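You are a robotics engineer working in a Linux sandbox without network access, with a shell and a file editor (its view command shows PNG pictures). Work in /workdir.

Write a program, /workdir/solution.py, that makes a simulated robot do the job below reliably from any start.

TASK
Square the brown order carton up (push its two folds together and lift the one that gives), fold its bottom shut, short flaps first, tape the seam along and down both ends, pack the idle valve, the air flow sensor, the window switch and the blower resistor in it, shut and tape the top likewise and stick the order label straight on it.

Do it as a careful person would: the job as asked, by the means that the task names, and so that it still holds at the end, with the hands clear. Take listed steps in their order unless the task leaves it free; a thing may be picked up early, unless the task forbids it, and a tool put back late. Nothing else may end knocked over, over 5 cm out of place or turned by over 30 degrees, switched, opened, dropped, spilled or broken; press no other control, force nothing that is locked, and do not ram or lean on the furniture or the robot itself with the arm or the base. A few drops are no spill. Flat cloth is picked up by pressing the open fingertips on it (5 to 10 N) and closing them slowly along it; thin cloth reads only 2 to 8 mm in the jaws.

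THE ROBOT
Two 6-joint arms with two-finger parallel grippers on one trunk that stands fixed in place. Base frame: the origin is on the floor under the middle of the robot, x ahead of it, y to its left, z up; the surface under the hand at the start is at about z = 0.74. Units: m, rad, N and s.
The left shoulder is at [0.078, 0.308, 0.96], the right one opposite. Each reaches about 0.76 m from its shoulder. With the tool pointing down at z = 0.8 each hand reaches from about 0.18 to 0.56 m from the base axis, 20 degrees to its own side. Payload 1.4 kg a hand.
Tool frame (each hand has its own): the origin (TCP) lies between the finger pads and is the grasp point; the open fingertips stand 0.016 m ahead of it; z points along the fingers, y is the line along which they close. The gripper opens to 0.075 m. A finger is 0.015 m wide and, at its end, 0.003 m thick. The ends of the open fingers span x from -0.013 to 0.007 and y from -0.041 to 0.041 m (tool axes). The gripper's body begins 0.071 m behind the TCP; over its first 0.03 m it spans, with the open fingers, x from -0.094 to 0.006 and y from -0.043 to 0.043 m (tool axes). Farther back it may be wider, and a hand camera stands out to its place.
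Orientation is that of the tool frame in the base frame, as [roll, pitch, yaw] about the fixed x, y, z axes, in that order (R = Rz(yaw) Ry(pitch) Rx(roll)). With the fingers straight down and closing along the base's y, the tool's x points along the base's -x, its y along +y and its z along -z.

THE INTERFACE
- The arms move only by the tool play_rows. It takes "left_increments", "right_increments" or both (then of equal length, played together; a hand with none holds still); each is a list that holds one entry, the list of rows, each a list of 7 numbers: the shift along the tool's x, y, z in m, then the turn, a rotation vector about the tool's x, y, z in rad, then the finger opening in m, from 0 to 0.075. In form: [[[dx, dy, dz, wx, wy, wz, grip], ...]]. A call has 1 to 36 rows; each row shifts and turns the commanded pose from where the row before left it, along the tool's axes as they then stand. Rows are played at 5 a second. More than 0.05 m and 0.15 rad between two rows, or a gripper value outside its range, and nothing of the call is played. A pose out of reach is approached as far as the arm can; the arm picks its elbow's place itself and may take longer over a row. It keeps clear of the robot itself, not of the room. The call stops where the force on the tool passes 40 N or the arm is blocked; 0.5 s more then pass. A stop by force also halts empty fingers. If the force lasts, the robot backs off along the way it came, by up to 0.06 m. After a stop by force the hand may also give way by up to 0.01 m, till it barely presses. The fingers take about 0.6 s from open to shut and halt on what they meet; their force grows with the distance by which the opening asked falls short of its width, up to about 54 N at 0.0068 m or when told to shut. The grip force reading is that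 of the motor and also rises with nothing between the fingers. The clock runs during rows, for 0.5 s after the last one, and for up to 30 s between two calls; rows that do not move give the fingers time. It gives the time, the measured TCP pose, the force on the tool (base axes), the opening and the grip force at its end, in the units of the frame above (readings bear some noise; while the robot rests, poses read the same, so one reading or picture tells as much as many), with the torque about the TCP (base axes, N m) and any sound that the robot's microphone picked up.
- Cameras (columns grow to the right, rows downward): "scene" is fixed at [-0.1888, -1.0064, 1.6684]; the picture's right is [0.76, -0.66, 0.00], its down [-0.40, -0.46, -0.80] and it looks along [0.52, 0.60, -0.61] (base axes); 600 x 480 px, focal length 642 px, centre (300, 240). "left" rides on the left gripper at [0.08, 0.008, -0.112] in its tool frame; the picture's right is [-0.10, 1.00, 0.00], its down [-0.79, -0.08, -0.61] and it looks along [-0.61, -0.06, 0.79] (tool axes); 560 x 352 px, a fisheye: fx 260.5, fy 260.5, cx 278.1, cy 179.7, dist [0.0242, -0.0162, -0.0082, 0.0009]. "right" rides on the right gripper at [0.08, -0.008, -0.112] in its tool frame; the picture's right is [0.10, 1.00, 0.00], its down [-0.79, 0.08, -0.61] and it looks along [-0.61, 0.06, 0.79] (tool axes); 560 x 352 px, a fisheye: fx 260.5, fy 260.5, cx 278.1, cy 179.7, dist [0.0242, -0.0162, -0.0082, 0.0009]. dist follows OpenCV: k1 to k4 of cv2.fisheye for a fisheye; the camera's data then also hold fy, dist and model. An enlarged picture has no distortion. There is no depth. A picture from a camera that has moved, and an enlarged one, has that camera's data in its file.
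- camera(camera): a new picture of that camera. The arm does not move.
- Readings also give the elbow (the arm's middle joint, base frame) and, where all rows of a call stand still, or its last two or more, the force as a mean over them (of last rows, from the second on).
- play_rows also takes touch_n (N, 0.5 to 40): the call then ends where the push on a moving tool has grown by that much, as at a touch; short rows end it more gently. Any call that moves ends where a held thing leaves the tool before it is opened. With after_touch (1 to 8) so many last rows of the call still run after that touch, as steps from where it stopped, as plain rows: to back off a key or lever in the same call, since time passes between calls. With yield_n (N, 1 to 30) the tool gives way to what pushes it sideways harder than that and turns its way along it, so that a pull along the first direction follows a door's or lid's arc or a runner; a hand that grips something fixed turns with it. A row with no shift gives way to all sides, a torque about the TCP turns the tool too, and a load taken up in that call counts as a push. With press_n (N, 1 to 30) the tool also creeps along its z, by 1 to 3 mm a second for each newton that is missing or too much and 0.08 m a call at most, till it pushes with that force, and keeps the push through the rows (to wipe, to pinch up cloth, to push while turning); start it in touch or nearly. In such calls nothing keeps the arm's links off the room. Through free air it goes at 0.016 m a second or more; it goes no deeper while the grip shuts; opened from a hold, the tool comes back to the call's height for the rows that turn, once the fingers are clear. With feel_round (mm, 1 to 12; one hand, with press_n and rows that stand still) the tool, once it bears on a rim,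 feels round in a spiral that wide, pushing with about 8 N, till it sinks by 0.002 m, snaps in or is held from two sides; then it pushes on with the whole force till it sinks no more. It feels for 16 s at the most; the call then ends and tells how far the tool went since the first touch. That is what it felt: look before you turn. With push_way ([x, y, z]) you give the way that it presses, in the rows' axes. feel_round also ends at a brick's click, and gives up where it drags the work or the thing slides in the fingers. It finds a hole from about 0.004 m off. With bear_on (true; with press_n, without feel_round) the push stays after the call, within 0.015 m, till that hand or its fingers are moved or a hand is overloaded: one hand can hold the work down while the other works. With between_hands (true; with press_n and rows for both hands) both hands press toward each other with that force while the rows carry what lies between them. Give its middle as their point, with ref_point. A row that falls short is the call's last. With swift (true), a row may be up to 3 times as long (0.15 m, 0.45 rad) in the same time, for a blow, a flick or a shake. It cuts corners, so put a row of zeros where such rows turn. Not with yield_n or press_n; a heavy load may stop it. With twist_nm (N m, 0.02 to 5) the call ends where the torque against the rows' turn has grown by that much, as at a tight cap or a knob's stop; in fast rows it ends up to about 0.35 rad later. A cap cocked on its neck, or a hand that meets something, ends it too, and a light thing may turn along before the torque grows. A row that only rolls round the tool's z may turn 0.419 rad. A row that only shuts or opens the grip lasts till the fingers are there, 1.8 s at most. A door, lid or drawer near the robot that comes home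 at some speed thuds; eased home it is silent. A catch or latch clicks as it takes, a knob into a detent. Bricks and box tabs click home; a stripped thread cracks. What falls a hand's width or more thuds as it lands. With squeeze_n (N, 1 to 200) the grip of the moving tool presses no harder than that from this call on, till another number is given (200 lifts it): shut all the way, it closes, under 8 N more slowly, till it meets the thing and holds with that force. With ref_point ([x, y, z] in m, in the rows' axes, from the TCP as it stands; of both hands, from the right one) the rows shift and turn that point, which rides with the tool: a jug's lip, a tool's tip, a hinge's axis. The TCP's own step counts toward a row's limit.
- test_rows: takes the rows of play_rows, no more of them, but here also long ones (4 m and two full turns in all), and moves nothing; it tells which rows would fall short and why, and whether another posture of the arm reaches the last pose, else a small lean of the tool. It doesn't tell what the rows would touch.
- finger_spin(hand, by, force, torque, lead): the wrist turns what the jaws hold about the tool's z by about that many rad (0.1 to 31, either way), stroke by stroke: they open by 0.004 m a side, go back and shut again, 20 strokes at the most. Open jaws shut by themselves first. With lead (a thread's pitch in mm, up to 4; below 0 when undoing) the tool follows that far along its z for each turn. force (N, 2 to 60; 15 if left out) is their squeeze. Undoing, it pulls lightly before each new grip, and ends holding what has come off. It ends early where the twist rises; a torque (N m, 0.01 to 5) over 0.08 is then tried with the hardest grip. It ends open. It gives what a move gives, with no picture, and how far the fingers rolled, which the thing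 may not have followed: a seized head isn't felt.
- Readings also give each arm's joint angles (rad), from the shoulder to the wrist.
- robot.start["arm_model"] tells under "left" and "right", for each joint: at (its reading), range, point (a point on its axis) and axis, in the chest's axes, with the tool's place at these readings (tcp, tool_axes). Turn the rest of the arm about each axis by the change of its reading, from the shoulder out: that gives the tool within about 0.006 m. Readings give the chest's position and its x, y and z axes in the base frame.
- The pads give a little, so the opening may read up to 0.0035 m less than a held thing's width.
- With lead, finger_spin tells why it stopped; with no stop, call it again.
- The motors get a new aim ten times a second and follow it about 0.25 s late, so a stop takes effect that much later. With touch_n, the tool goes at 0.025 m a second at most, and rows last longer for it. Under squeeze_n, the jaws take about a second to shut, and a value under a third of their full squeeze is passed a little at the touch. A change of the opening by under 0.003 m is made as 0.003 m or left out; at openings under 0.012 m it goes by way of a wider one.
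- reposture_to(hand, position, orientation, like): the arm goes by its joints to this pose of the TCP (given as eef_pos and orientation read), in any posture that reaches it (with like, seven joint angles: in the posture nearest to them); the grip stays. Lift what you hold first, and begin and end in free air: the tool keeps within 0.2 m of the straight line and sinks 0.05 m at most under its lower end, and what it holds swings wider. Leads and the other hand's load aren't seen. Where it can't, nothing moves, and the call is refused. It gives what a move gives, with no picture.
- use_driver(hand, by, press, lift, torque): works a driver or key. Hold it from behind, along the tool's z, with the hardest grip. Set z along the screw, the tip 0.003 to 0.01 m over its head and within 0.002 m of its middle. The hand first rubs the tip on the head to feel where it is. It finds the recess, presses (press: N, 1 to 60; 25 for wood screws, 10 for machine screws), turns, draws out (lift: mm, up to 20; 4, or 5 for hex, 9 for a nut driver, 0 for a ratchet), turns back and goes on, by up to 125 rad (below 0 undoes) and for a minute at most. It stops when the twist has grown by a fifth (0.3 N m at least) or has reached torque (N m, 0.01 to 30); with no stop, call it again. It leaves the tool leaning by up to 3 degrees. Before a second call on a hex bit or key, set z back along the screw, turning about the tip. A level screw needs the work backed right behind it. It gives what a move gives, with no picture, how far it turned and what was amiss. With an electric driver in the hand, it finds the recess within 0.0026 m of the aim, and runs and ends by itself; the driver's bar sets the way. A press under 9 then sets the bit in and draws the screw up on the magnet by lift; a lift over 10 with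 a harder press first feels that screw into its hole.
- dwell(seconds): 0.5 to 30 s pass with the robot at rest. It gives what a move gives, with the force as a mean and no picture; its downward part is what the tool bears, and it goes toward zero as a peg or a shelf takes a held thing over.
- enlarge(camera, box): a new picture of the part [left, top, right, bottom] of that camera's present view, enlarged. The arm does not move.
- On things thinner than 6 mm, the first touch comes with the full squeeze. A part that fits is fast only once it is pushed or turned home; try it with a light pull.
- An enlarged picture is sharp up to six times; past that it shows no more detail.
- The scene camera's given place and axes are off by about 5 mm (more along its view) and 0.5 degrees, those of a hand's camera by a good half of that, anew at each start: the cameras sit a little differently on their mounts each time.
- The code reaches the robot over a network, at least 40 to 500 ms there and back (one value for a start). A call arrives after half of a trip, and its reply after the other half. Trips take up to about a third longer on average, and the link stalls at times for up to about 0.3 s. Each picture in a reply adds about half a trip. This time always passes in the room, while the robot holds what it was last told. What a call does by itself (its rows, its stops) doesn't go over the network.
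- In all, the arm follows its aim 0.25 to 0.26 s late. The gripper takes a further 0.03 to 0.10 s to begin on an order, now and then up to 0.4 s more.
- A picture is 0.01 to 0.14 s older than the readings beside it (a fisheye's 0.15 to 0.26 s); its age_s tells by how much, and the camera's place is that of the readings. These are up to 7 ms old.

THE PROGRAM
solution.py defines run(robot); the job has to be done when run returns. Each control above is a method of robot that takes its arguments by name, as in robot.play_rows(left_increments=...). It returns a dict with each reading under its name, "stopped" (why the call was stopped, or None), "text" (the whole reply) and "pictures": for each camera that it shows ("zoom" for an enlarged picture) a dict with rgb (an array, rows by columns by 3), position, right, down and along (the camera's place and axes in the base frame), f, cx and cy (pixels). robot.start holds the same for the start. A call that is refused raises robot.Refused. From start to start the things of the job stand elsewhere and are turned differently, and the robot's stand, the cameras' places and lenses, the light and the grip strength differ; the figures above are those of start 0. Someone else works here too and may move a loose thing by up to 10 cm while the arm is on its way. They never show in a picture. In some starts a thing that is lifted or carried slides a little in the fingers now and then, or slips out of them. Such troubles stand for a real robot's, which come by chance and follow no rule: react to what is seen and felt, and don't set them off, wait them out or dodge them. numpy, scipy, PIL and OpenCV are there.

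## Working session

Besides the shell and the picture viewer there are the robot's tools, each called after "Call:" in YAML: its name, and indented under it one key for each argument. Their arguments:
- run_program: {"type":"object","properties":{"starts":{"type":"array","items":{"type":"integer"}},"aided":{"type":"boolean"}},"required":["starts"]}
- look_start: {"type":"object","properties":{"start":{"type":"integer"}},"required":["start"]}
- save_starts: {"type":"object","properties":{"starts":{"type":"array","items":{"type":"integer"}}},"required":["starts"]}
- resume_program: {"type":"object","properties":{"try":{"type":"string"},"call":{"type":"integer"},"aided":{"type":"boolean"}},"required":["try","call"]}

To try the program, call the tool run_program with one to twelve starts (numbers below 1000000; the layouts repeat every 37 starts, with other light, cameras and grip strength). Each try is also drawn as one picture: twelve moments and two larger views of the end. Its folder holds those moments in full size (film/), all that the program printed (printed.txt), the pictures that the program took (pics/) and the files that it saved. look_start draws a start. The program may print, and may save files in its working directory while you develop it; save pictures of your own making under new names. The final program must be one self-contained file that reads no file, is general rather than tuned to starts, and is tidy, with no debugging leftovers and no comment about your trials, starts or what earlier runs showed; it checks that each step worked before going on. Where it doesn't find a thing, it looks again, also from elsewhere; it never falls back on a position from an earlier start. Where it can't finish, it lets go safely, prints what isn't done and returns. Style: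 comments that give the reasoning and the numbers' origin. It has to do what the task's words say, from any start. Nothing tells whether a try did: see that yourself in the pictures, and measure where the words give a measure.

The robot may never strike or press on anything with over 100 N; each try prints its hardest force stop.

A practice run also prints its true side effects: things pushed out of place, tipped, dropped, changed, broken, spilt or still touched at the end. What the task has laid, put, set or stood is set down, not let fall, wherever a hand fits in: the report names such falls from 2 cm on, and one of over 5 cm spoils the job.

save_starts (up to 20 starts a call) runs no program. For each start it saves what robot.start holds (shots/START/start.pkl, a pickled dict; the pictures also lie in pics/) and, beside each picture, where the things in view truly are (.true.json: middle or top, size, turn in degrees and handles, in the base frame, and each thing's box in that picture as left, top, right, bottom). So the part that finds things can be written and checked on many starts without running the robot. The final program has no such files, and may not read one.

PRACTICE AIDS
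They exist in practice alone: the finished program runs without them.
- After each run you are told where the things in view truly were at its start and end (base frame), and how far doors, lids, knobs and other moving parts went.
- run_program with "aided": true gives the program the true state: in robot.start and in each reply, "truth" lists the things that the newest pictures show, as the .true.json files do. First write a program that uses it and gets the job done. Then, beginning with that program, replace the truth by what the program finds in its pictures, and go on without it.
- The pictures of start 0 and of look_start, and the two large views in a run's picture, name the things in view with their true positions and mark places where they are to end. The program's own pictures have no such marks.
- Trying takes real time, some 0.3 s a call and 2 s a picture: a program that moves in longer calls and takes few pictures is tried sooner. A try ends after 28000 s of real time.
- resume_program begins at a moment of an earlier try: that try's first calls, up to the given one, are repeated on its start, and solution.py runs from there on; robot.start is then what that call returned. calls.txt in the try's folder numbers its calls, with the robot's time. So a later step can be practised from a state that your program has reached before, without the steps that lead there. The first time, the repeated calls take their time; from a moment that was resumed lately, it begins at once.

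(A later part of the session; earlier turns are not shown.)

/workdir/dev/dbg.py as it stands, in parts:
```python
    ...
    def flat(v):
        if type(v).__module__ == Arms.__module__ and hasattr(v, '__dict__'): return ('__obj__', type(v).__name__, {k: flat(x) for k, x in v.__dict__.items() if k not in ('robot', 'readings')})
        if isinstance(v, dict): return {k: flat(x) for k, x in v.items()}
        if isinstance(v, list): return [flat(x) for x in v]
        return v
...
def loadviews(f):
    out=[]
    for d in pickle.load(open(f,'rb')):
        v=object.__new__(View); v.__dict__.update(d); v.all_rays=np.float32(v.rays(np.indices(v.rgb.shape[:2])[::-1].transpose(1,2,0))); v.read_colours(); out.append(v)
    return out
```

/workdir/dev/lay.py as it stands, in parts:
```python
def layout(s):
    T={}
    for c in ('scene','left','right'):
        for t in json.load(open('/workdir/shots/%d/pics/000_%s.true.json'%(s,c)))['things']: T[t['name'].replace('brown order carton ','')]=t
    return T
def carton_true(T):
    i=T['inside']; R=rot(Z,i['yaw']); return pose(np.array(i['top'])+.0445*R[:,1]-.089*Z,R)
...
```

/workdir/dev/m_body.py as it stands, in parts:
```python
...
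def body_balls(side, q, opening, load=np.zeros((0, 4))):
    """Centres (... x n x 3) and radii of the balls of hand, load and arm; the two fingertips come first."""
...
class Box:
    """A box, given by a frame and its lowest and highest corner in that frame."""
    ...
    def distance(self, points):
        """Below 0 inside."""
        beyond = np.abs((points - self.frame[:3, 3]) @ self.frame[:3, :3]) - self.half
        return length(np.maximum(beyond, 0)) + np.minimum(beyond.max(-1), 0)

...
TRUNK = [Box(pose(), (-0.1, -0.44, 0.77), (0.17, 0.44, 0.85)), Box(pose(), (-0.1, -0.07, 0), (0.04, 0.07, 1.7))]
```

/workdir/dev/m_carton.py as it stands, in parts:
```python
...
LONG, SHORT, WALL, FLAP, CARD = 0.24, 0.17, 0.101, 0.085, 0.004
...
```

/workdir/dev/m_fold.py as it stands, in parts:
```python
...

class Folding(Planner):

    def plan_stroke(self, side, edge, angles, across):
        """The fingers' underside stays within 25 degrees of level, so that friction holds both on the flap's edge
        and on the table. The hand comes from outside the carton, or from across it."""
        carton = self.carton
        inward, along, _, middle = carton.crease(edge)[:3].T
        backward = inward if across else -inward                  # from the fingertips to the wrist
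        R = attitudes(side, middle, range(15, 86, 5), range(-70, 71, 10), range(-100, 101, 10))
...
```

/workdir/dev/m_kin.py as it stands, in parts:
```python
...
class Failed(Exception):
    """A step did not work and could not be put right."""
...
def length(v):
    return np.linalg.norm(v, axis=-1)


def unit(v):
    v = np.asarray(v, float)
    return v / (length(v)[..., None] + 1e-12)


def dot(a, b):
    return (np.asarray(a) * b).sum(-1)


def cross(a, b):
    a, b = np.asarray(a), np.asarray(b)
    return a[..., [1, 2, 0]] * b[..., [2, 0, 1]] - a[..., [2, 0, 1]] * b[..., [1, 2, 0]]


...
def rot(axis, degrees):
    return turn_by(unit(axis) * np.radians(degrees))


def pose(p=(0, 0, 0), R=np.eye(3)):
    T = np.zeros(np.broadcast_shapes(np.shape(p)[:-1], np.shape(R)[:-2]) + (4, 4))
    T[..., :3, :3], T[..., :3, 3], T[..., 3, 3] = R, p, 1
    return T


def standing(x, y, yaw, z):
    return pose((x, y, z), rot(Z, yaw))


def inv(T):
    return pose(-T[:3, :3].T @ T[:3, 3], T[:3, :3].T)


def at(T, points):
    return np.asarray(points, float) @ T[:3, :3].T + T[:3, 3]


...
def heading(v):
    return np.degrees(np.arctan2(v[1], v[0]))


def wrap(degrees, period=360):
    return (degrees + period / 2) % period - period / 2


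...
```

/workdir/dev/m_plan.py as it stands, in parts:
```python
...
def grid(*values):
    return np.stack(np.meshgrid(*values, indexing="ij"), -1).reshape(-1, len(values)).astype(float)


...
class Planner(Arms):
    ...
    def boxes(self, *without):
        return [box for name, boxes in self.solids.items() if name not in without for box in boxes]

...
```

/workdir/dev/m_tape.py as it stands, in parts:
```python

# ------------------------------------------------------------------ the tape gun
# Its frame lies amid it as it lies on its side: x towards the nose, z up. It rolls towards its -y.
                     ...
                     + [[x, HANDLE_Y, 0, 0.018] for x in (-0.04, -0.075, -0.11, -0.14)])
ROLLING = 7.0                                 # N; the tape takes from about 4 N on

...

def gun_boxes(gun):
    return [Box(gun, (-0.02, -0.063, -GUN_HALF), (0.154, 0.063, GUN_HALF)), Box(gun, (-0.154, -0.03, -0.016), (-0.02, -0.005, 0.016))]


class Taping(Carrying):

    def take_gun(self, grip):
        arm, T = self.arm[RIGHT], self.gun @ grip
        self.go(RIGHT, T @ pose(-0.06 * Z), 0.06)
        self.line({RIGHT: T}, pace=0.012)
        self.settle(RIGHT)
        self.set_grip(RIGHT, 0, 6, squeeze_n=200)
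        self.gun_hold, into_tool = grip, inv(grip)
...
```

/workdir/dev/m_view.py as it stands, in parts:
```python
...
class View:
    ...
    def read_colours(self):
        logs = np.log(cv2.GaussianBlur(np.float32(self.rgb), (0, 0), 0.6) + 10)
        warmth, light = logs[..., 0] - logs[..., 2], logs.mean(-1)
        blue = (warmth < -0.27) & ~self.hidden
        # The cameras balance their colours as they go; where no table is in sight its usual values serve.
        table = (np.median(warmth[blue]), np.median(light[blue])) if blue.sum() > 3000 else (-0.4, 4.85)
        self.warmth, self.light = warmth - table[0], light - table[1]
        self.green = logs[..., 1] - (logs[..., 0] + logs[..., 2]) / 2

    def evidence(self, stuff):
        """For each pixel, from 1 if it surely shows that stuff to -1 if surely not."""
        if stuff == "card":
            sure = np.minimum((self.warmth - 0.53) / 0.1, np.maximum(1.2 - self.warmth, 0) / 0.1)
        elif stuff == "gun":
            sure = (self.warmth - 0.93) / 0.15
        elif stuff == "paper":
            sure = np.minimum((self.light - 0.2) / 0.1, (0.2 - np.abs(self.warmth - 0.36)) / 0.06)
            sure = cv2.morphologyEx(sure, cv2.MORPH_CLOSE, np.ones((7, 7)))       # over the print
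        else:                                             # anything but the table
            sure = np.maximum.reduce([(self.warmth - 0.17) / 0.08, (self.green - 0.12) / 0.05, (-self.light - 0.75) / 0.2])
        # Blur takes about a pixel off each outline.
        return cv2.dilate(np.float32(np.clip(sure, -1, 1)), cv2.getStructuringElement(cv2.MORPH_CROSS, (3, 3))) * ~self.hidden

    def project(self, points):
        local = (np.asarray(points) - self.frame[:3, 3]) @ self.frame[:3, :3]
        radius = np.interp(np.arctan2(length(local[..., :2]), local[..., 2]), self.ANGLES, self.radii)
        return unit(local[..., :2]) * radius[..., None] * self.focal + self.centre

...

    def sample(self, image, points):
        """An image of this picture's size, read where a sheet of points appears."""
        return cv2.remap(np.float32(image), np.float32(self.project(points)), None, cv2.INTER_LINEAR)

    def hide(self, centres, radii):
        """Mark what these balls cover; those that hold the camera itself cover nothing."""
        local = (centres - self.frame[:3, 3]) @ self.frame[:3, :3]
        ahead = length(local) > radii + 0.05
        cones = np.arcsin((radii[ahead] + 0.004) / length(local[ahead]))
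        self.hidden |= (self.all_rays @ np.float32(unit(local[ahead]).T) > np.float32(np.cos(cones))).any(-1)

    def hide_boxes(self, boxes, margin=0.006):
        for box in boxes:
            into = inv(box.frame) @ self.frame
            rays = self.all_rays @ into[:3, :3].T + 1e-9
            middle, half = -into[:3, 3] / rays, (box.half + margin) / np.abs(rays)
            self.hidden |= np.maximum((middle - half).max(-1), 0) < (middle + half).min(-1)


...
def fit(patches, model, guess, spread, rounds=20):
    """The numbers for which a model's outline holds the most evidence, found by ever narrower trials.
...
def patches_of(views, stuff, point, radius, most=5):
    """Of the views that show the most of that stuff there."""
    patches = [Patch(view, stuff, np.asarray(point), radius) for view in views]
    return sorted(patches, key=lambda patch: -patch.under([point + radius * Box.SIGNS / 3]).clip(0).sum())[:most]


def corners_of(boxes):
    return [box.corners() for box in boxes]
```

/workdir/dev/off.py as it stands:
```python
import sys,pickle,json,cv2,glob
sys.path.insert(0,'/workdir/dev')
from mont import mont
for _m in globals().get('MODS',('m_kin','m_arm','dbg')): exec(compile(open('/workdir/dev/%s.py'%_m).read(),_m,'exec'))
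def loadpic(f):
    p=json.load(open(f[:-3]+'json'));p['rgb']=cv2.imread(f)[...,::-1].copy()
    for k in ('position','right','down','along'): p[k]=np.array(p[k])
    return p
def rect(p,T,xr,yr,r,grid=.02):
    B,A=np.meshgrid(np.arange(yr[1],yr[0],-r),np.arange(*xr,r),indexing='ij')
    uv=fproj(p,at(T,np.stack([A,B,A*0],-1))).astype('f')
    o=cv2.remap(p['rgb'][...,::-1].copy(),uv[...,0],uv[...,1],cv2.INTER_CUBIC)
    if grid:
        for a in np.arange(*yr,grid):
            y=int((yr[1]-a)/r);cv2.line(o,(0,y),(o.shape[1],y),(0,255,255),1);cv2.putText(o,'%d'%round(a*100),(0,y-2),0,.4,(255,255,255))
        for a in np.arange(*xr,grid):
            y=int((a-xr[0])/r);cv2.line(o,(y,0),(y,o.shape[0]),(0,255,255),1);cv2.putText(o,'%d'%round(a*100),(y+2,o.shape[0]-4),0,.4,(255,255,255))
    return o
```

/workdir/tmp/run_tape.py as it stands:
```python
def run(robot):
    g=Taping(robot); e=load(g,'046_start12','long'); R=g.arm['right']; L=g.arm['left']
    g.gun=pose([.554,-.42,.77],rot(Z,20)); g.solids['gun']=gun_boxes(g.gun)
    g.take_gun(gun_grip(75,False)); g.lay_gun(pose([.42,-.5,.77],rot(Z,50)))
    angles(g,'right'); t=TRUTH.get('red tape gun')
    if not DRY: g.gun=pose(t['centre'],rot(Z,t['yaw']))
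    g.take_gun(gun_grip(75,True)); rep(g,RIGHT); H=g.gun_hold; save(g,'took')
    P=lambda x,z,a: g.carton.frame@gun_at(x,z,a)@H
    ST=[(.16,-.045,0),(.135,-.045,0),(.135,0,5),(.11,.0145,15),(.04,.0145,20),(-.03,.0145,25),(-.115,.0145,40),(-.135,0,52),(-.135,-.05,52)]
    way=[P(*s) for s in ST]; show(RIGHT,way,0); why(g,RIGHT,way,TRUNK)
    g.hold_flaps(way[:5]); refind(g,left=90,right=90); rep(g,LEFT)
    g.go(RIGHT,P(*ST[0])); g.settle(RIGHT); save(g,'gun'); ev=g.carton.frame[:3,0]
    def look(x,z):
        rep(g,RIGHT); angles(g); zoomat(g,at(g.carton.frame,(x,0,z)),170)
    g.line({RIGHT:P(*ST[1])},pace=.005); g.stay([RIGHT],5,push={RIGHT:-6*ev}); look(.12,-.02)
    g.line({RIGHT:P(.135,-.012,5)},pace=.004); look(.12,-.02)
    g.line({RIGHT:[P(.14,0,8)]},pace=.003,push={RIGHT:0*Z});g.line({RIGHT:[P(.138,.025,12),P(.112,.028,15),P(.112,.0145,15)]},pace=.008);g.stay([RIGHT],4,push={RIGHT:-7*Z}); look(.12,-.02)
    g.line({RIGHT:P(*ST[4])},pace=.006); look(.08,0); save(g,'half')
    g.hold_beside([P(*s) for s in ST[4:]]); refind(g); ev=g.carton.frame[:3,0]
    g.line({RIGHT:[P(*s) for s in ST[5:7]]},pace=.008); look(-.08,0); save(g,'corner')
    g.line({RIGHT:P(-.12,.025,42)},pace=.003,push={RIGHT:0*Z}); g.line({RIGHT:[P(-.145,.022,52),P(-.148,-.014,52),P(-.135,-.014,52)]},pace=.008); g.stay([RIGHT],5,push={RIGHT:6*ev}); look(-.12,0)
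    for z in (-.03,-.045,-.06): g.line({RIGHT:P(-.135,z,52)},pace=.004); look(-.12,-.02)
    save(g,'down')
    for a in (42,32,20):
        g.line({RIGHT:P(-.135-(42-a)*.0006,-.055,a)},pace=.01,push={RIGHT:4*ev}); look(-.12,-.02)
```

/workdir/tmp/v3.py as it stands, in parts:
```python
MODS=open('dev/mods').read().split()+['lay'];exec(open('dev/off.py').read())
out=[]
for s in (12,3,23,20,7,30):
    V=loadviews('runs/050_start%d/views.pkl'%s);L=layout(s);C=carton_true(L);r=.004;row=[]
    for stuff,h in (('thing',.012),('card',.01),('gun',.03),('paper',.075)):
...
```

View /workdir/tmp/a.png

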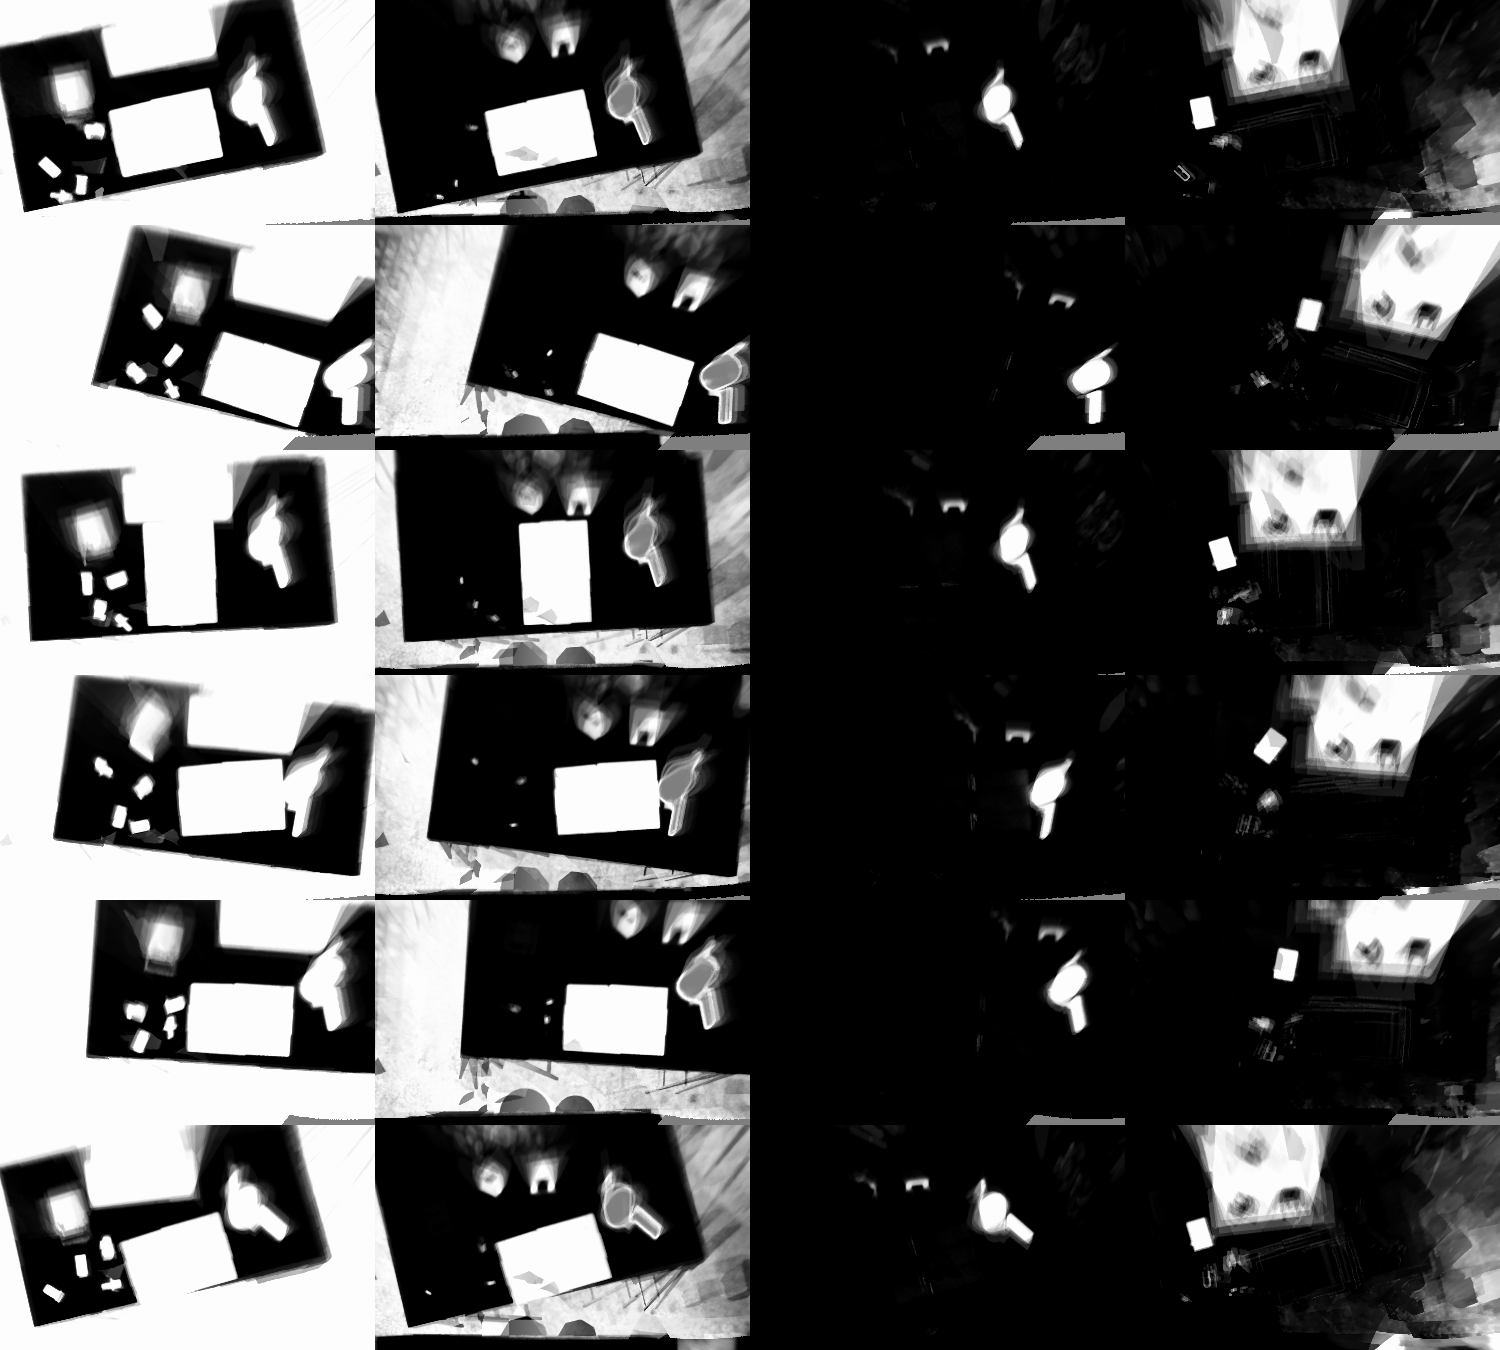

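```bash
cd /workdir && python3 - <<'E'
s=open('dev/m_view.py').read()
s=s.replace('''        # Blur takes about a pixel off each outline.
        return cv2.dilate(np.float32(np.clip(sure, -1, 1)), cv2.getStructuringElement(cv2.MORPH_CROSS, (3, 3))) * ~self.hidden
''','''        if stuff in ("card", "gun"):
            # Blur takes about a pixel off these outlines.
            sure = cv2.dilate(sure, cv2.getStructuringElement(cv2.MORPH_CROSS, (3, 3)))
        return np.float32(np.clip(sure, -1, np.where(self.off_table, 0.25, 1))) * ~self.hidden

    def mark_table(self, outline, height):
        """The floor is as brown as the card, so what is not seen against the table proves little."""
        corners = (np.c_[outline, np.full(len(outline), height)] - self.frame[:3, 3]) @ self.frame[:3, :3]
        self.off_table = (self.all_rays @ np.float32(cross(corners, np.roll(corners, -1, 0)).T) > 0).any(-1)
''')
s=s.replace('''        self.green =''','''        self.off_table = np.zeros_like(blue)
        self.green =''')
open('dev/m_view.py','w').write(s)
E
cat > dev/m_things.py <<'E'

# ------------------------------------------------------------------ the other things
# Sizes as measured on them. The tape gun's frame lies amid it as it lies on its side:
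# x towards the nose, z up. It rolls towards its -y.

GUN_HALF, GUN_WEIGHT, GUN_BALANCE = 0.029, 4.2, np.array([0.01, 0, 0])
ROLLER, ROLLER_RADIUS = np.array([0.141, -0.05, 0.003]), 0.0125
ROLL, ROLL_RADIUS, HANDLE_Y = np.array([0.036, 0.0085, 0]), 0.054, -0.0175
GUN_BALLS = np.array([[*(ROLLER + z * Z), ROLLER_RADIUS] for z in (0.013, -0.013)] + [[0.1, -0.025, 0, 0.025], [*ROLL, 0.058]]
                     + [[x, HANDLE_Y, 0, 0.018] for x in (-0.04, -0.075, -0.11, -0.14)])
GUN_SHAPE = [np.array([ROLL + ROLL_RADIUS * rot(Z, angle) @ X + z * Z for angle in range(0, 360, 20) for z in (-0.027, 0.027)]),
             Box(pose(), (-0.1535, HANDLE_Y - 0.011, -0.018), (-0.023, HANDLE_Y + 0.011, 0.014)).corners()]
LABEL, FEEDER_HEIGHT = np.array([0.114, 0.076, 0]), 0.075
PART = np.array([0.074, 0.044, 0.031])        # the four parts are within 0.006 of this


def gun_boxes(gun):
    return [Box(gun, (-0.02, -0.05, -GUN_HALF), (0.092, 0.063, GUN_HALF)), Box(gun, (0.09, -0.063, -GUN_HALF), (0.154, -0.01, GUN_HALF)),
            Box(gun, (-0.154, -0.03, -0.018), (-0.02, -0.005, 0.016))]


def feeder_boxes(label):
    """The label's x runs from its free end into the feeder."""
    return [Box(label, (-0.033, -0.06, -FEEDER_HEIGHT), (0.085, 0.06, 0))]


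def sheet_box(foot, width=0.42, size=0.3, lean=30):
    """The instruction sheet on its stand, leaning back along x from the middle of its foot."""
    return Box(foot @ pose(R=rot(Y, lean)), (0, -width / 2, 0), (0.003, width / 2, size))


def flat_box(flat):
    """The flat carton. Its frame lies on the table under the lower long wall, x towards the fold that gives."""
    return Box(flat, (-LONG / 2, -WALL / 2 - FLAP, 0.003), (LONG / 2 + SHORT, WALL / 2 + FLAP, 0.012))
E
cat > dev/m_find.py <<'E'

# ------------------------------------------------------------------ finding the things

CELL = 0.004
GROUND = np.stack(np.meshgrid(np.arange(0.1, 1.1, CELL), np.arange(-1, 0.7, CELL), 0, indexing="ij"), -1)[:, :, 0]


def fused(views, stuff, height):
    """What the views say, from -1 to 1, about each cell of a level sheet. Near and steep views count most."""
    points, total, weight = GROUND + height * Z, 0, 1e-3
    for view in views:
        way = points - view.frame[:3, 3]
        evidence = view.sample(view.evidence(stuff), points) * (way[..., 2] / length(way) ** 2) ** 2
        total, weight = total + evidence, weight + np.abs(evidence)
    return total / weight


def blobs(mask, thinnest):
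    """The cells of each connected patch, the largest first."""
    size = int(thinnest / CELL) | 1
    mask = cv2.morphologyEx(np.uint8(mask), cv2.MORPH_OPEN, cv2.getStructuringElement(cv2.MORPH_ELLIPSE, (size, size)))
    count, labels = cv2.connectedComponents(mask, connectivity=4)
    return sorted((GROUND[labels == k][:, :2] for k in range(1, count)), key=len, reverse=True)


def rectangle(cells):
    """Middle, heading of the longer side, and both sides of the tightest rectangle."""
    middle, sides, angle = cv2.minAreaRect(np.float32(cells))
    return np.array([*middle, angle + 90 * (sides[0] < sides[1])]), np.sort(sides)[::-1]


def likest(found, sides, name):
    """The patch that is most like a rectangle with these sides."""
    misfits = [length(rectangle(cells)[1] / sides - 1) for cells in found]
    if min(misfits, default=1) > 0.45:
        raise Failed("the %s is not in sight" % name)
    return found[np.argmin(misfits)]


def within(outline, points):
    """How far points lie inside a convex outline that runs anticlockwise."""
    inward = unit(np.roll(outline, -1, 0) - outline) @ [[0, 1], [-1, 0]]
    return (points[..., :2] @ inward.T - dot(outline, inward)).min(-1)


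class Finding(Seeing):

    def find_table(self, views):
        blue = [cells for cells in blobs(fused(views, "thing", self.table) < -0.6, 0.03) if len(cells) * CELL ** 2 > 0.02]
        if not blue:
            raise Failed("the table is not in sight")
        self.outline = cv2.approxPolyDP(cv2.convexHull(np.float32(np.vstack(blue))), 0.008, True)[:, 0]
        self.on_table = within(self.outline, GROUND) > 0.004
        for view in views:
            view.mark_table(self.outline, self.table)

    def find_flat(self, views, level=0.0):
        """The flat carton, and from it the table's height where the views allow that."""
        cells = likest(blobs((fused(views, "card", self.table + 0.01) > 0.3) & self.on_table, 0.1), (0.41, 0.27), "flat carton")
        guess = np.r_[rectangle(cells)[0], self.table]
        patches = patches_of(views, "card", guess[[0, 1, 3]], 0.27, 8)
        found, _ = fit(patches, lambda *place: [flat_box(standing(*place) @ pose(-SHORT / 2 * X)).corners()], guess, (0.006, 0.006, 1.5, level))
        # The dark slots between the flaps lie 0.035 from the middle, away from the fold that gives.
        slots = grid(np.arange(-0.043, -0.027, 0.001), (-0.11, -0.09, -0.07, 0.07, 0.09, 0.11), [0.012]).reshape(-1, 6, 3)
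        ways = [standing(*found) @ pose(R=rot(Z, turn)) for turn in (0, 180)]
        dark = [np.nanmedian([np.ptp(view.sample(np.where(view.hidden, np.nan, view.light), at(way, slots)), 0)
                              for view in views]) for way in ways]
        self.table, self.flat = found[3], ways[int(dark[1] > dark[0])] @ pose(-SHORT / 2 * X)
        self.solids["carton"] = [flat_box(self.flat)]

    def find_sheet(self, views):
        white = blobs((fused(views, "paper", self.table + 0.01) > 0.5) & self.on_table, 0.02)
        if not white:
            raise Failed("the instruction sheet is not in sight")
        # Its foot is the longest edge that faces the robot.
        hull = cv2.approxPolyDP(cv2.convexHull(np.float32(white[0])), 0.015, True)[:, 0]
        edges = np.roll(hull, -1, 0) - hull
        k = edges[:, 1].argmin()
        foot = standing(*(hull[k] + edges[k] / 2), heading(edges[k]) + 90, self.table)
        self.foot = foot
        self.solids["sheet"] = [sheet_box(foot)]

    def find_gun(self, views):
        height = self.table + GUN_HALF
        clear = self.solids["sheet"][0].distance(GROUND + height * Z) > 0.03
        cells = likest(blobs(cv2.dilate(np.uint8((fused(views, "gun", height) > 0.3) & self.on_table & clear), np.ones((3, 3))), 0.012),
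                       (0.28, 0.13), "tape gun")
        # The roll is its thickest part and the handle's end lies farthest from that.
        roll = cells[(cdist(cells[::3], cells[::3]) < ROLL_RADIUS).sum(1).argmax() * 3]
        yaw = heading(roll - cells[length(cells - roll).argmax()]) - 8
        guess = np.r_[roll - (rot(Z, yaw) @ ROLL)[:2], yaw]
        found, _ = fit(patches_of(views, "gun", (*guess[:2], height), 0.19),
                       lambda *place: [at(standing(*place, height), solid) for solid in GUN_SHAPE], guess, (0.012, 0.012, 6))
        self.gun = standing(*found, height)
        self.solids["gun"] = gun_boxes(self.gun)

    def find_label(self, views):
        height = self.table + FEEDER_HEIGHT
        guess = rectangle(likest(blobs((fused(views, "paper", height) > 0) & self.on_table, 0.04), LABEL[:2], "label"))[0]
        found, _ = fit(patches_of(views, "paper", (*guess[:2], height), 0.1),
                       lambda *place: [Box(standing(*place, height), -LABEL / 2, LABEL / 2).corners()], guess, (0.004, 0.004, 3))
        # The feeder hands the label out towards the worker.
        self.label = standing(*found[:2], wrap(found[2], 180), height)
        self.solids["feeder"] = feeder_boxes(self.label)

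    def find_parts(self, views):
        """Boxes round whatever else lies on the table and has a part's size."""
        height, parts = self.table + PART[2] / 2, []
        known = self.boxes("trunk", "parts")
        for view in views:
            view.hide_boxes(known + [Box(self.label, -LABEL / 2, LABEL / 2)])
        clear = np.min([box.distance(GROUND + height * Z) for box in known], 0) > 0.008
        for cells in blobs((fused(views, "thing", height) > 0.4) & self.on_table & clear, 0.012):
            area = len(cells) * CELL ** 2
            if not 0.0011 < area < 0.009 or rectangle(cells)[1][1] < 0.025 or cells[:, 0].min() > 0.85:
                continue
            # Two parts that nearly touch make one patch.
            count = 1 + int(rectangle(cells)[1][0] > 0.105)
            shares = cv2.kmeans(np.float32(cells), count, None, (cv2.TERM_CRITERIA_MAX_ITER, 20, 0), 3, cv2.KMEANS_PP_CENTERS)[1][:, 0]
            parts += [self.fit_part(views, cells[shares == k]) for k in range(count)]
        return parts

    def fit_part(self, views, cells):
        def part(x, y, yaw, *size):
            return Box(standing(x, y, yaw, self.table), np.multiply(size, (-0.5, -0.5, 0)), np.multiply(size, (0.5, 0.5, 1)))

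        guess = np.r_[cells.mean(0), heading(np.linalg.eigh(np.cov(cells.T))[1][:, 1]), PART]
        found, _ = fit(patches_of(views, "thing", (*guess[:2], self.table + PART[2] / 2), 0.075),
                       lambda *numbers: [part(*numbers).corners()], guess, (0.004, 0.004, 12, 0.002, 0.005, 0.002))
        return part(*found)
E
python3 - <<'E'
s=open('/workdir/dev/m_tape.py').read()
a=s.index('# ------------------------------------------------------------------ the tape gun');b=s.index('ROLLING =')
s=s[:a]+'# ------------------------------------------------------------------ taping\n\n'+s[b:]
a=s.index('def gun_boxes');b=s.index('class Taping')
s=s[:a]+s[b:]
open('/workdir/dev/m_tape.py','w').write(s)
s=open('/workdir/dev/m_fold.py').read().replace('class Folding(Planner)','class Folding(Finding)');open('/workdir/dev/m_fold.py','w').write(s)
E
echo m_kin m_arm m_body m_plan m_view m_eyes m_carton m_things m_find m_fold m_carry m_tape dbg x_fold > dev/mods
cat >> dev/dbg.py <<'E'
def overlay(v,solids,k=2,col=(0,255,0),o=None):
    if o is None: o=cv2.resize(v.rgb[...,::-1],None,fx=k,fy=k,interpolation=cv2.INTER_CUBIC)
    for c in solids:
        c=c.corners() if hasattr(c,'half') else c
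        E=[(i,i|j) for i in range(8) for j in (1,2,4) if not i&j] if len(c)==8 else [(i,(i+2)%len(c)) for i in range(len(c))]
        for i,j in E: cv2.polylines(o,[np.int32(((v.project(np.linspace(c[i],c[j],12))+.5)*k-.5)*16)],False,col,1,cv2.LINE_AA,4)
    return o
def crop(o,v,P,w,k=2):
    c=v.project(P)*k; return cv2.getRectSubPix(o,(w,w),(float(c[0]),float(c[1])))
E
cat > tmp/v4.py <<'E'
MODS=open('dev/mods').read().split()+['lay'];exec(open('dev/off.py').read())
out=[]
for s in (12,3,23,20,7,30):
    V=loadviews('runs/050_start%d/views.pkl'%s);L=layout(s);C=carton_true(L)
    for v in V: v.hide(*body_balls(v.name,v.joints,0))
    g=object.__new__(Finding);g.table=.74;g.solids={'trunk':TRUNK};tt=[time.time()]
    for f in (lambda:g.find_table(V),lambda:g.find_flat(V,.008),lambda:g.find_sheet(V),lambda:g.find_gun(V),lambda:g.find_label(V)): f();tt.append(time.time())
    F=g.foot;sh,sc=fit(patches_of(V,'paper',at(F,(.07,0,.13)),.3,8),lambda x,y,a,*d:[sheet_box(F@standing(x,y,a,0),*d).corners()],np.array([0,0,0,.42,.3,30]),(.01,.02,3,.02,.02,5),30)
    seen=lambda P:max(V,key=lambda v:v.sample(~v.hidden,P+.04*Box.SIGNS[None]).min()/length(P-v.frame[:3,3]))
    vs=[seen(g.gun[:3,3]),seen(g.label[:3,3])]
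    t0=time.time();parts=g.find_parts(V);G=C@inv(g.flat)
    print(s,'t',np.diff(tt).round(1),round(time.time()-t0,1),'table %.4f true %.4f'%(g.table,L['idle valve']['foot_top_z'][0]),'gauge',(g.flat[:3,3]-C[:3,3]).round(3),'%.1f'%heading(inv(G)[:3,0]),'sheet',sh.round(3),len(g.outline))
    for nm,T in (('red tape gun',g.gun),('order label',g.label)):
        if nm in L: print('   ',nm,(((G@T)[:3,3]-L[nm]['centre'])*1000).round(),wrap(heading((G@T)[:3,0])-L[nm]['yaw'],90).round(1))
    for b in parts:
        T=G@b.frame;t=min((L[n] for n in ('idle valve','air flow sensor','window switch','blower resistor')),key=lambda t:length(T[:3,3]-t['centre']))
        print('   ',t['name'],((T[:3,3]-t['centre'])@rot(Z,t['yaw'])*1000).round(),wrap(heading(T[:3,0])-t['yaw'],180).round(),(b.half*2000).round())
    row=[cv2.resize(crop(overlay(v,[at(g.gun,c) for c in GUN_SHAPE]+parts+g.boxes('gun','trunk')+[Box(g.label,-LABEL/2,LABEL/2)],3),v,P,w,3),(250,250),interpolation=cv2.INTER_AREA) for v,P,w in [(vs[0],g.gun[:3,3],500),(vs[1],g.label[:3,3],350)]+[(seen(b.frame[:3,3]),b.frame[:3,3],250) for b in (parts*2)[:4]]]
    out.append(np.hstack(row))
cv2.imwrite('tmp/a.png',np.vstack(out))
E
timeout 550 python3 tmp/v4.py
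```

```text
12 t [0.2 0.8 0.2 0.5 0.3] 3.0 table 0.7329 true 0.7410 gauge [ 0.031 -0.157 -0.007] -177.6 sheet [ 0.007 -0.004  0.34   0.424  0.311 29.958] 8
    order label [-187. -704.   -1.] -1.1
    blower resistor [141. 570.  -0.] 13.0 [75. 43. 32.]
    blower resistor [ 87. 561.   0.] 19.0 [75. 37. 33.]
    idle valve [-725. -246.   -5.] -36.0 [71. 40. 29.]
    idle valve [-568.  -75.   -3.] 5.0 [72. 33. 32.]
    idle valve [-591. -299.   -5.] -88.0 [72. 33. 27.]
    idle valve [-663. -355.   -4.] 3.0 [72. 29. 30.]
3 t [0.2 0.8 0.2 0.6 0.3] 2.9 table 0.7346 true 0.7430 gauge [ 0.016  0.005 -0.008] 2.1 sheet [ 0.012 -0.002 -0.332  0.423  0.309 31.584] 7
    order label [ 3. -4.  0.] -1.1
    window switch [ 81. 449.  -0.] 61.0 [74. 47. 31.]
    window switch [ 98. 392.   0.] -52.0 [75. 42. 33.]
    window switch [-2.  8. -2.] -1.0 [72. 31. 27.]
    idle valve [  8. -10.  -3.] 11.0 [73. 36. 31.]
    blower resistor [-8. -3. -2.] -0.0 [70. 34. 26.]
    air flow sensor [4. 0. 1.] -0.0 [73. 22. 29.]
23 t [0.2 0.8 0.2 0.5 0.3] 3.0 table 0.7375 true 0.7420 gauge [ 0.162  0.014 -0.004] -179.2 sheet [ 0.004  0.    -0.715  0.421  0.316 30.573] 7
    order label [-162. -662.   -1.] 0.8
    window switch [ 501. -119.   -1.] -1.0 [73. 31. 29.]
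    window switch [ 617. -150.   -3.] 71.0 [72. 33. 27.]
    air flow sensor [410. 207.   1.] -45.0 [74. 39. 30.]
    air flow sensor [375. 243.   2.] -40.0 [75. 36. 32.]
    window switch [608. -31.  -1.] 65.0 [68. 39. 31.]
    window switch [538.  49.  -1.] -71.0 [72. 21. 31.]
20 t [0.2 0.8 0.2 0.5 0.3] 3.3 table 0.7380 true 0.7430 gauge [-0.01   0.002 -0.004] 1.4 sheet [ 0.013 -0.024  0.287  0.425  0.307 30.388] 9
    order label [ 6. -2. -1.] -1.1
    idle valve [-743.  127.   -3.] -12.0 [74. 41. 32.]
    idle valve [-618.  188.   -3.] 35.0 [75. 39. 33.]
    idle valve [ -9. -11.  -4.] 7.0 [68. 36. 30.]
    window switch [ 7.  6. -1.] -1.0 [71. 36. 30.]
    idle valve [-382. -145.   -4.] 23.0 [74. 41. 31.]
    idle valve [-339. -117.   -4.] 39.0 [74. 39. 31.]
    blower resistor [-4.  5. -2.] -4.0 [71. 30. 29.]
    air flow sensor [-7.  5. -1.] -6.0 [72. 20. 27.]
7 t [0.2 0.8 0.2 0.5 0.3] 2.7 table 0.7317 true 0.7380 gauge [ 0.004  0.007 -0.006] 1.6 sheet [ 0.013 -0.008  1.145  0.423  0.301 27.889] 10
    order label [ 5. -3. -1.] -0.7
    idle valve [  3. -13.  -2.] 11.0 [72. 31. 32.]
    blower resistor [ 2.  0. -1.] -2.0 [70. 29. 27.]
    window switch [-6. -3.  0.] -1.0 [71. 38. 33.]
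    air flow sensor [-6.  0.  1.] -4.0 [71. 22. 28.]
30 t [0.2 0.8 0.2 0.6 0.3] 2.9 table 0.7388 true 0.7490 gauge [ 0.052 -0.164 -0.01 ] -178.7 sheet [ 0.008 -0.003  0.312  0.423  0.317 31.315] 9
    order label [-222. -838.    0.] -1.9
    air flow sensor [-557.   51.    2.] -89.0 [70. 36. 30.]
    air flow sensor [-167.  332.    2.] 84.0 [74. 40. 30.]
    air flow sensor [-169.  274.    3.] 83.0 [74. 36. 31.]
    air flow sensor [-674.    4.    1.] 85.0 [69. 38. 28.]
    idle valve [   2. -803.   -5.] 50.0 [68. 34. 26.]
    idle valve [   0. -566.   -3.] 89.0 [72. 23. 29.]
```

View /workdir/tmp/a.png

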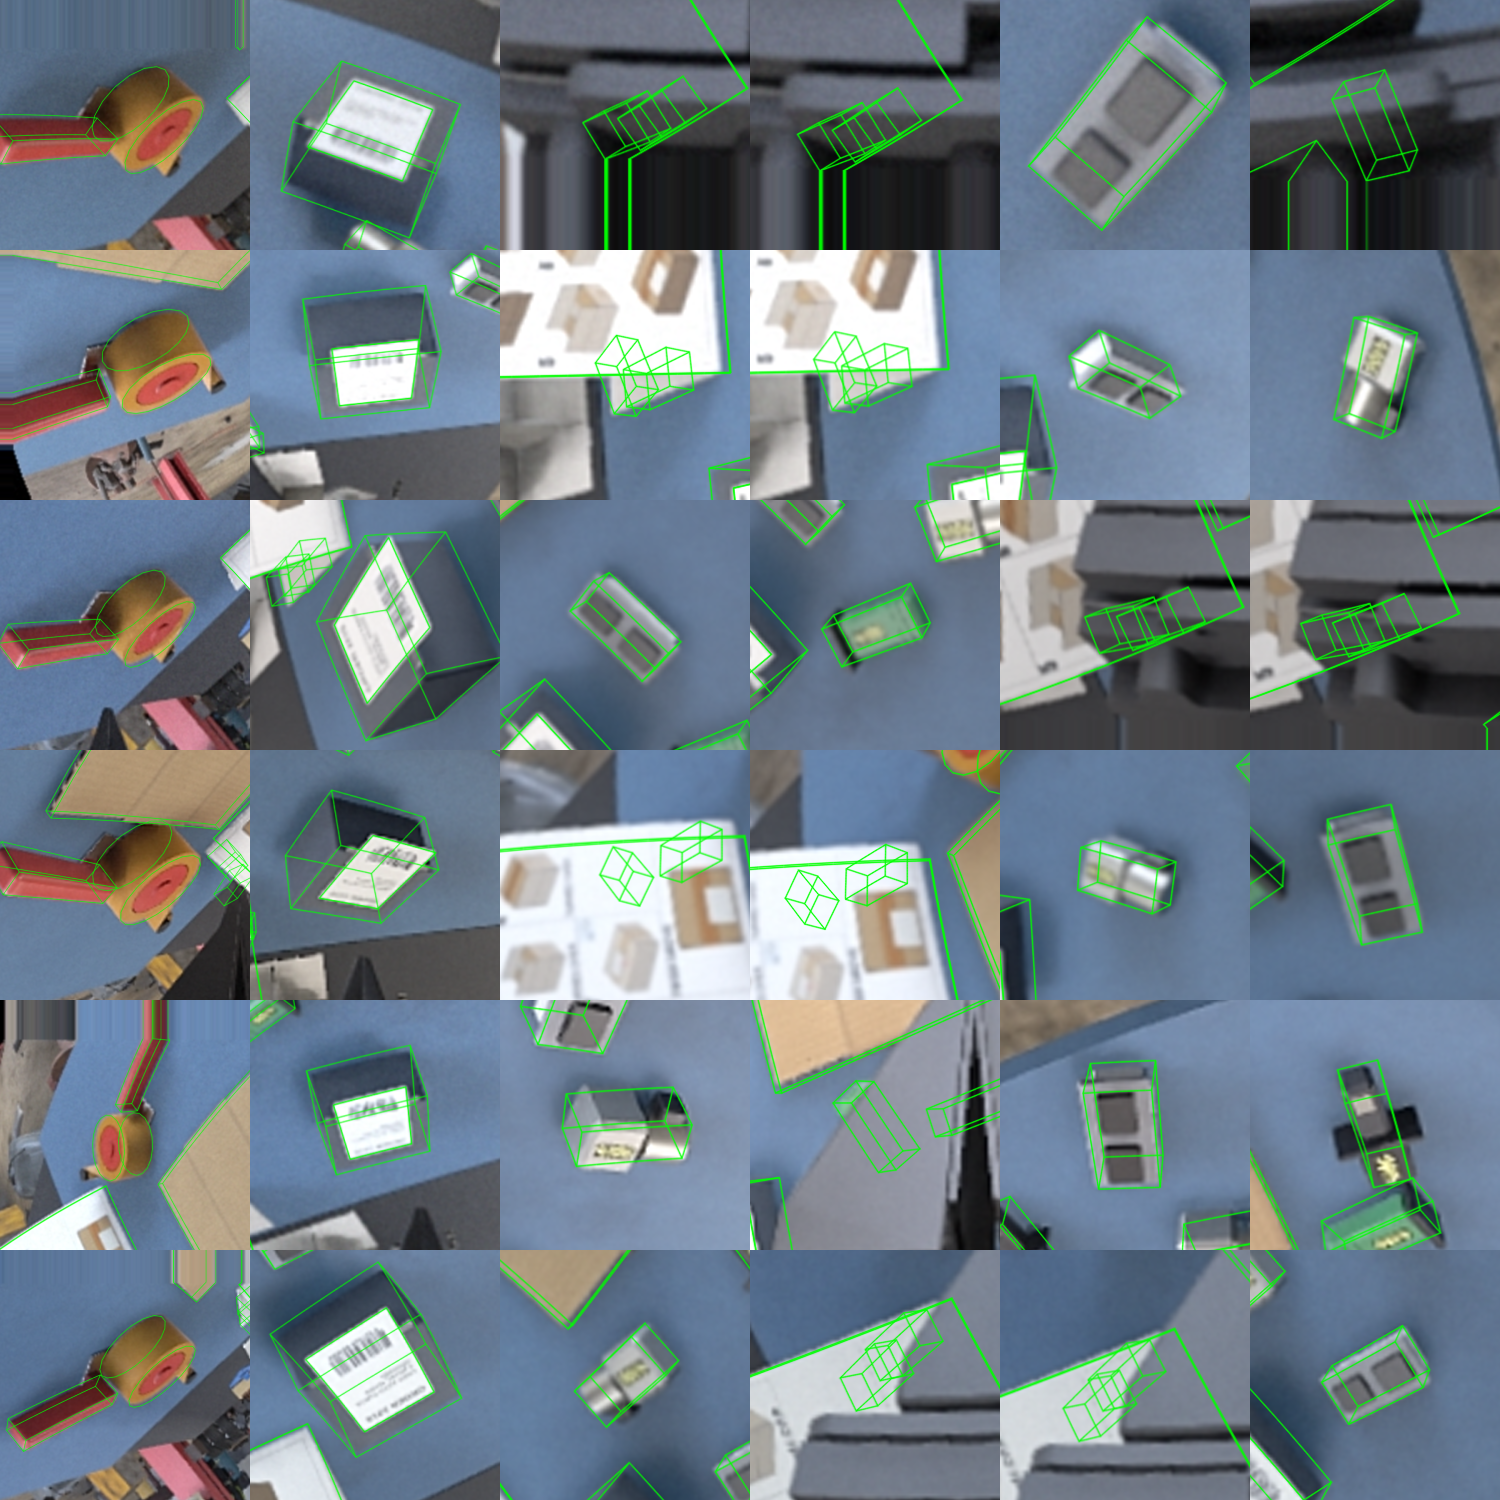

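```bash
cd /workdir && python3 - <<'E'
s=open('dev/m_things.py').read()
s=s[:s.index('def sheet_box')]+'''def sheet_boxes(foot):
    """The instruction sheet, leaning back along x from the middle of its foot, and the stand behind it."""
    return [Box(foot @ pose(R=rot(Y, 30)), (0, -0.215, 0), (0.06, 0.215, 0.315)), Box(foot, (0.08, -0.215, 0), (0.26, 0.215, 0.12))]


def flat_boxes(flat):
    """The flat carton's layers. Its frame lies on the table under the lower long wall, x towards the fold that gives."""
    half, gap = WALL / 2 + FLAP, CARD / 2
    return [Box(flat, (gap - LONG / 2, -half, 0), (LONG / 2, half, CARD)),
            Box(flat @ pose(-LONG / 2 * X, rot(Y, -2)), (gap, CARD - half, 0.003), (SHORT + gap, half - CARD, 0.007)),
            Box(flat, (SHORT - LONG / 2 + gap, -half, 0.005), (SHORT + LONG / 2 - gap, half, 0.013))]
'''
open('dev/m_things.py','w').write(s)
s=open('dev/m_find.py').read()
s=s.replace("[flat_box(standing(*place) @ pose(-SHORT / 2 * X)).corners()]","corners_of(flat_boxes(standing(*place) @ pose(-SHORT / 2 * X)))")
a=s.index('        patches = patches_of(views, "card", guess');b=s.index('    def find_sheet')
s=s[:a]+'''        # The dark slots between the flaps lie 0.035 from the middle, away from the fold that gives.
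        slots = grid(np.arange(-0.045, -0.025, 0.001), (-0.11, -0.09, -0.07, 0.07, 0.09, 0.11), [0.012]).reshape(-1, 6, 3)
        contrast = np.array([[np.ptp(view.sample(np.where(view.hidden, np.nan, view.light), at(standing(*guess), slots * (way, 1, 1)), np.nan), 0)
                              for view in views] for way in (1, -1)])
        guess[2] += 180 * (np.nanmedian(contrast[1]) > np.nanmedian(contrast[0]))
        found, _ = fit(patches_of(views, "card", guess[[0, 1, 3]], 0.27, 8),
                       lambda *place: corners_of(flat_boxes(standing(*place) @ pose(-SHORT / 2 * X))), guess, (0.006, 0.006, 1.5, level))
        self.table, self.flat = found[3], standing(*found) @ pose(-SHORT / 2 * X)
        self.solids["carton"] = flat_boxes(self.flat)

'''+s[b:]
s=s.replace('''        self.foot = foot
        self.solids["sheet"] = [sheet_box(foot)]
''','''        found, _ = fit(patches_of(views, "paper", at(foot, (0.07, 0, 0.13)), 0.3),
                       lambda *place: corners_of(sheet_boxes(foot @ standing(*place, 0))[:1]), np.zeros(3), (0.01, 0.02, 2))
        self.solids["sheet"] = sheet_boxes(foot @ standing(*found, 0))
''')
open('dev/m_find.py','w').write(s)
s=open('dev/m_view.py').read()
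s=s.replace("def sample(self, image, points):","def sample(self, image, points, beyond=0):").replace("None, cv2.INTER_LINEAR)","None, cv2.INTER_LINEAR, borderValue=beyond)")
open('dev/m_view.py','w').write(s)
s=open('tmp/v4.py').read()
a=s.index('    F=g.foot');b=s.index('    seen=')
s=s[:a]+'''    lz=fit(patches_of(V,'paper',g.label[:3,3],.1,8),lambda x,y,a,z,l,w:[Box(g.label@standing(x,y,a,z),[-l/2,-w/2,0],[l/2,w/2,0]).corners()],np.r_[0,0,0,0,LABEL[:2]],(.004,.004,2,.006,.003,.003),40)[0];print('label',lz)
    fz=fit(patches_of(V,'card',at(g.flat,.085*X),.27,8),lambda x,y,a,z,l,w:[at(g.flat@standing(x,y,a,z),c*[l,w,1]) for c in corners_of(flat_boxes(pose()))],np.r_[0,0,0,0,1,1],(.004,.004,1,.006,.01,.01),40)[0];print('flat',fz)
'''+s[b:]
open('tmp/v4.py','w').write(s)
E
timeout 550 python3 tmp/v4.py
```

```text
label [ 0.0007 -0.0001  0.1051 -0.0001  0.1162  0.0787]
flat [-0.0003  0.0002 -0.0864 -0.0002  1.0007  0.9974]Traceback (most recent call last):
  File "/workdir/tmp/v4.py", line 13, in <module>
    print(s,'t',np.diff(tt).round(1),round(time.time()-t0,1),'table %.4f true %.4f'%(g.table,L['idle valve']['foot_top_z'][0]),'gauge',(g.flat[:3,3]-C[:3,3]).round(3),'%.1f'%heading(inv(G)[:3,0]),'sheet',sh.round(3),len(g.outline))
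                                                                                                                                                                                                            ^^
NameError: name 'sh' is not defined. Did you mean: 's'?
```

```bash
cd /workdir && sed -i "s/'sheet',sh.round(3),//" tmp/v4.py && timeout 550 python3 tmp/v4.py
```

```text
label [ 0.0007 -0.0001  0.1051 -0.0001  0.1162  0.0787]
flat [-0.0003  0.0002 -0.0864 -0.0002  1.0007  0.9974]
12 t [0.2 0.9 0.6 0.5 0.3] 3.7 table 0.7357 true 0.7410 gauge [-0.006  0.01  -0.004] 1.8 8
    order label [ 3.  1. -1.] -0.5
    window switch [ 6.  2. -2.] -0.0 [71. 39. 28.]
    idle valve [ 0. -8. -4.] 7.0 [72. 33. 31.]
    blower resistor [-0. -2. -3.] -2.0 [71. 33. 27.]
    air flow sensor [-1.  2.  1.] 2.0 [72. 29. 29.]
label [ 0.0031 -0.      0.3996 -0.0025  0.1142  0.0777]
flat [-0.0016 -0.002   0.0975  0.0025  0.998   0.9856]
3 t [0.2 0.9 0.6 0.5 0.3] 3.4 table 0.7366 true 0.7430 gauge [ 0.017  0.004 -0.006] 1.4 7
    order label [-2.  1.  0.] -0.4
    window switch [ 1.  0. -3.] -0.0 [72. 31. 27.]
    idle valve [ 3. -5. -3.] 11.0 [72. 36. 30.]
    blower resistor [-3. -1. -2.] -0.0 [70. 34. 25.]
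    air flow sensor [-0.  2.  1.] 2.0 [72. 22. 28.]
label [ 0.0005  0.0003 -0.115  -0.0003  0.1152  0.0783]
flat [-0.0008  0.0006 -0.0624  0.0011  0.992   0.9975]
23 t [0.2 0.9 0.7 0.5 0.3] 3.5 table 0.7392 true 0.7420 gauge [-0.01   0.005 -0.002] 1.2 7
    order label [ 3. -1. -1.] 0.5
    window switch [ 1.  1. -1.] -2.0 [73. 31. 29.]
    blower resistor [-5.  0. -3.] -0.0 [72. 33. 26.]
    idle valve [-7. -3. -4.] 6.0 [68. 39. 30.]
    air flow sensor [-3. -1.  1.] -4.0 [72. 21. 30.]
label [ 0.0005 -0.     -0.1892 -0.0001  0.1154  0.078 ]
flat [-0.0006 -0.0013 -0.0933  0.0014  0.9995  0.992 ]
20 t [0.2 0.9 0.6 0.5 0.3] 3.8 table 0.7391 true 0.7430 gauge [-0.009  0.002 -0.003] 0.6 9
    order label [ 0.  1. -1.] 0.2
    blower resistor [ 624. -115.    2.] 70.0 [78. 24. 35.]
    idle valve [-433.  471.   -3.] 44.0 [78. 27. 32.]
    idle valve [-5. -7. -4.] 8.0 [68. 36. 30.]
    window switch [ 2.  3. -1.] 0.0 [70. 36. 29.]
    blower resistor [-3. -0. -2.] -2.0 [71. 30. 28.]
    air flow sensor [-4. -2. -1.] -4.0 [71. 20. 26.]
label [-0.0039 -0.0006 -0.5228  0.0024  0.1137  0.077 ]
flat [ 0.0002 -0.0041 -0.0243  0.004   0.9878  0.9802]
7 t [0.2 0.9 0.6 0.5 0.3] 3.4 table 0.7332 true 0.7380 gauge [ 0.004  0.008 -0.005] 0.7 10
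    order label [-1. -1. -1.] -0.0
    idle valve [ 1. -7. -2.] 11.0 [72. 31. 32.]
    blower resistor [-0. -4. -1.] -1.0 [71. 28. 27.]
    window switch [-1.  1. -0.] -0.0 [71. 38. 32.]
    air flow sensor [-1.  0.  1.] -4.0 [71. 23. 28.]
label [ 0.001  -0.0001 -0.0044 -0.0006  0.1155  0.0782]
flat [-0.0004  0.0003 -0.0516 -0.0003  1.005   1.0028]
30 t [0.2 0.9 0.6 0.6 0.3] 3.4 table 0.7398 true 0.7490 gauge [ 0.003 -0.    -0.009] 0.2 9
    order label [2. 0. 0.] -0.3
    idle valve [ 5. -3. -3.] 7.0 [70. 37. 30.]
    window switch [ 4.  1. -2.] -1.0 [69. 37. 28.]
    blower resistor [ 3. -0. -2.] -2.0 [68. 33. 25.]
    air flow sensor [-1. -3.  1.] -5.0 [72. 23. 29.]
```

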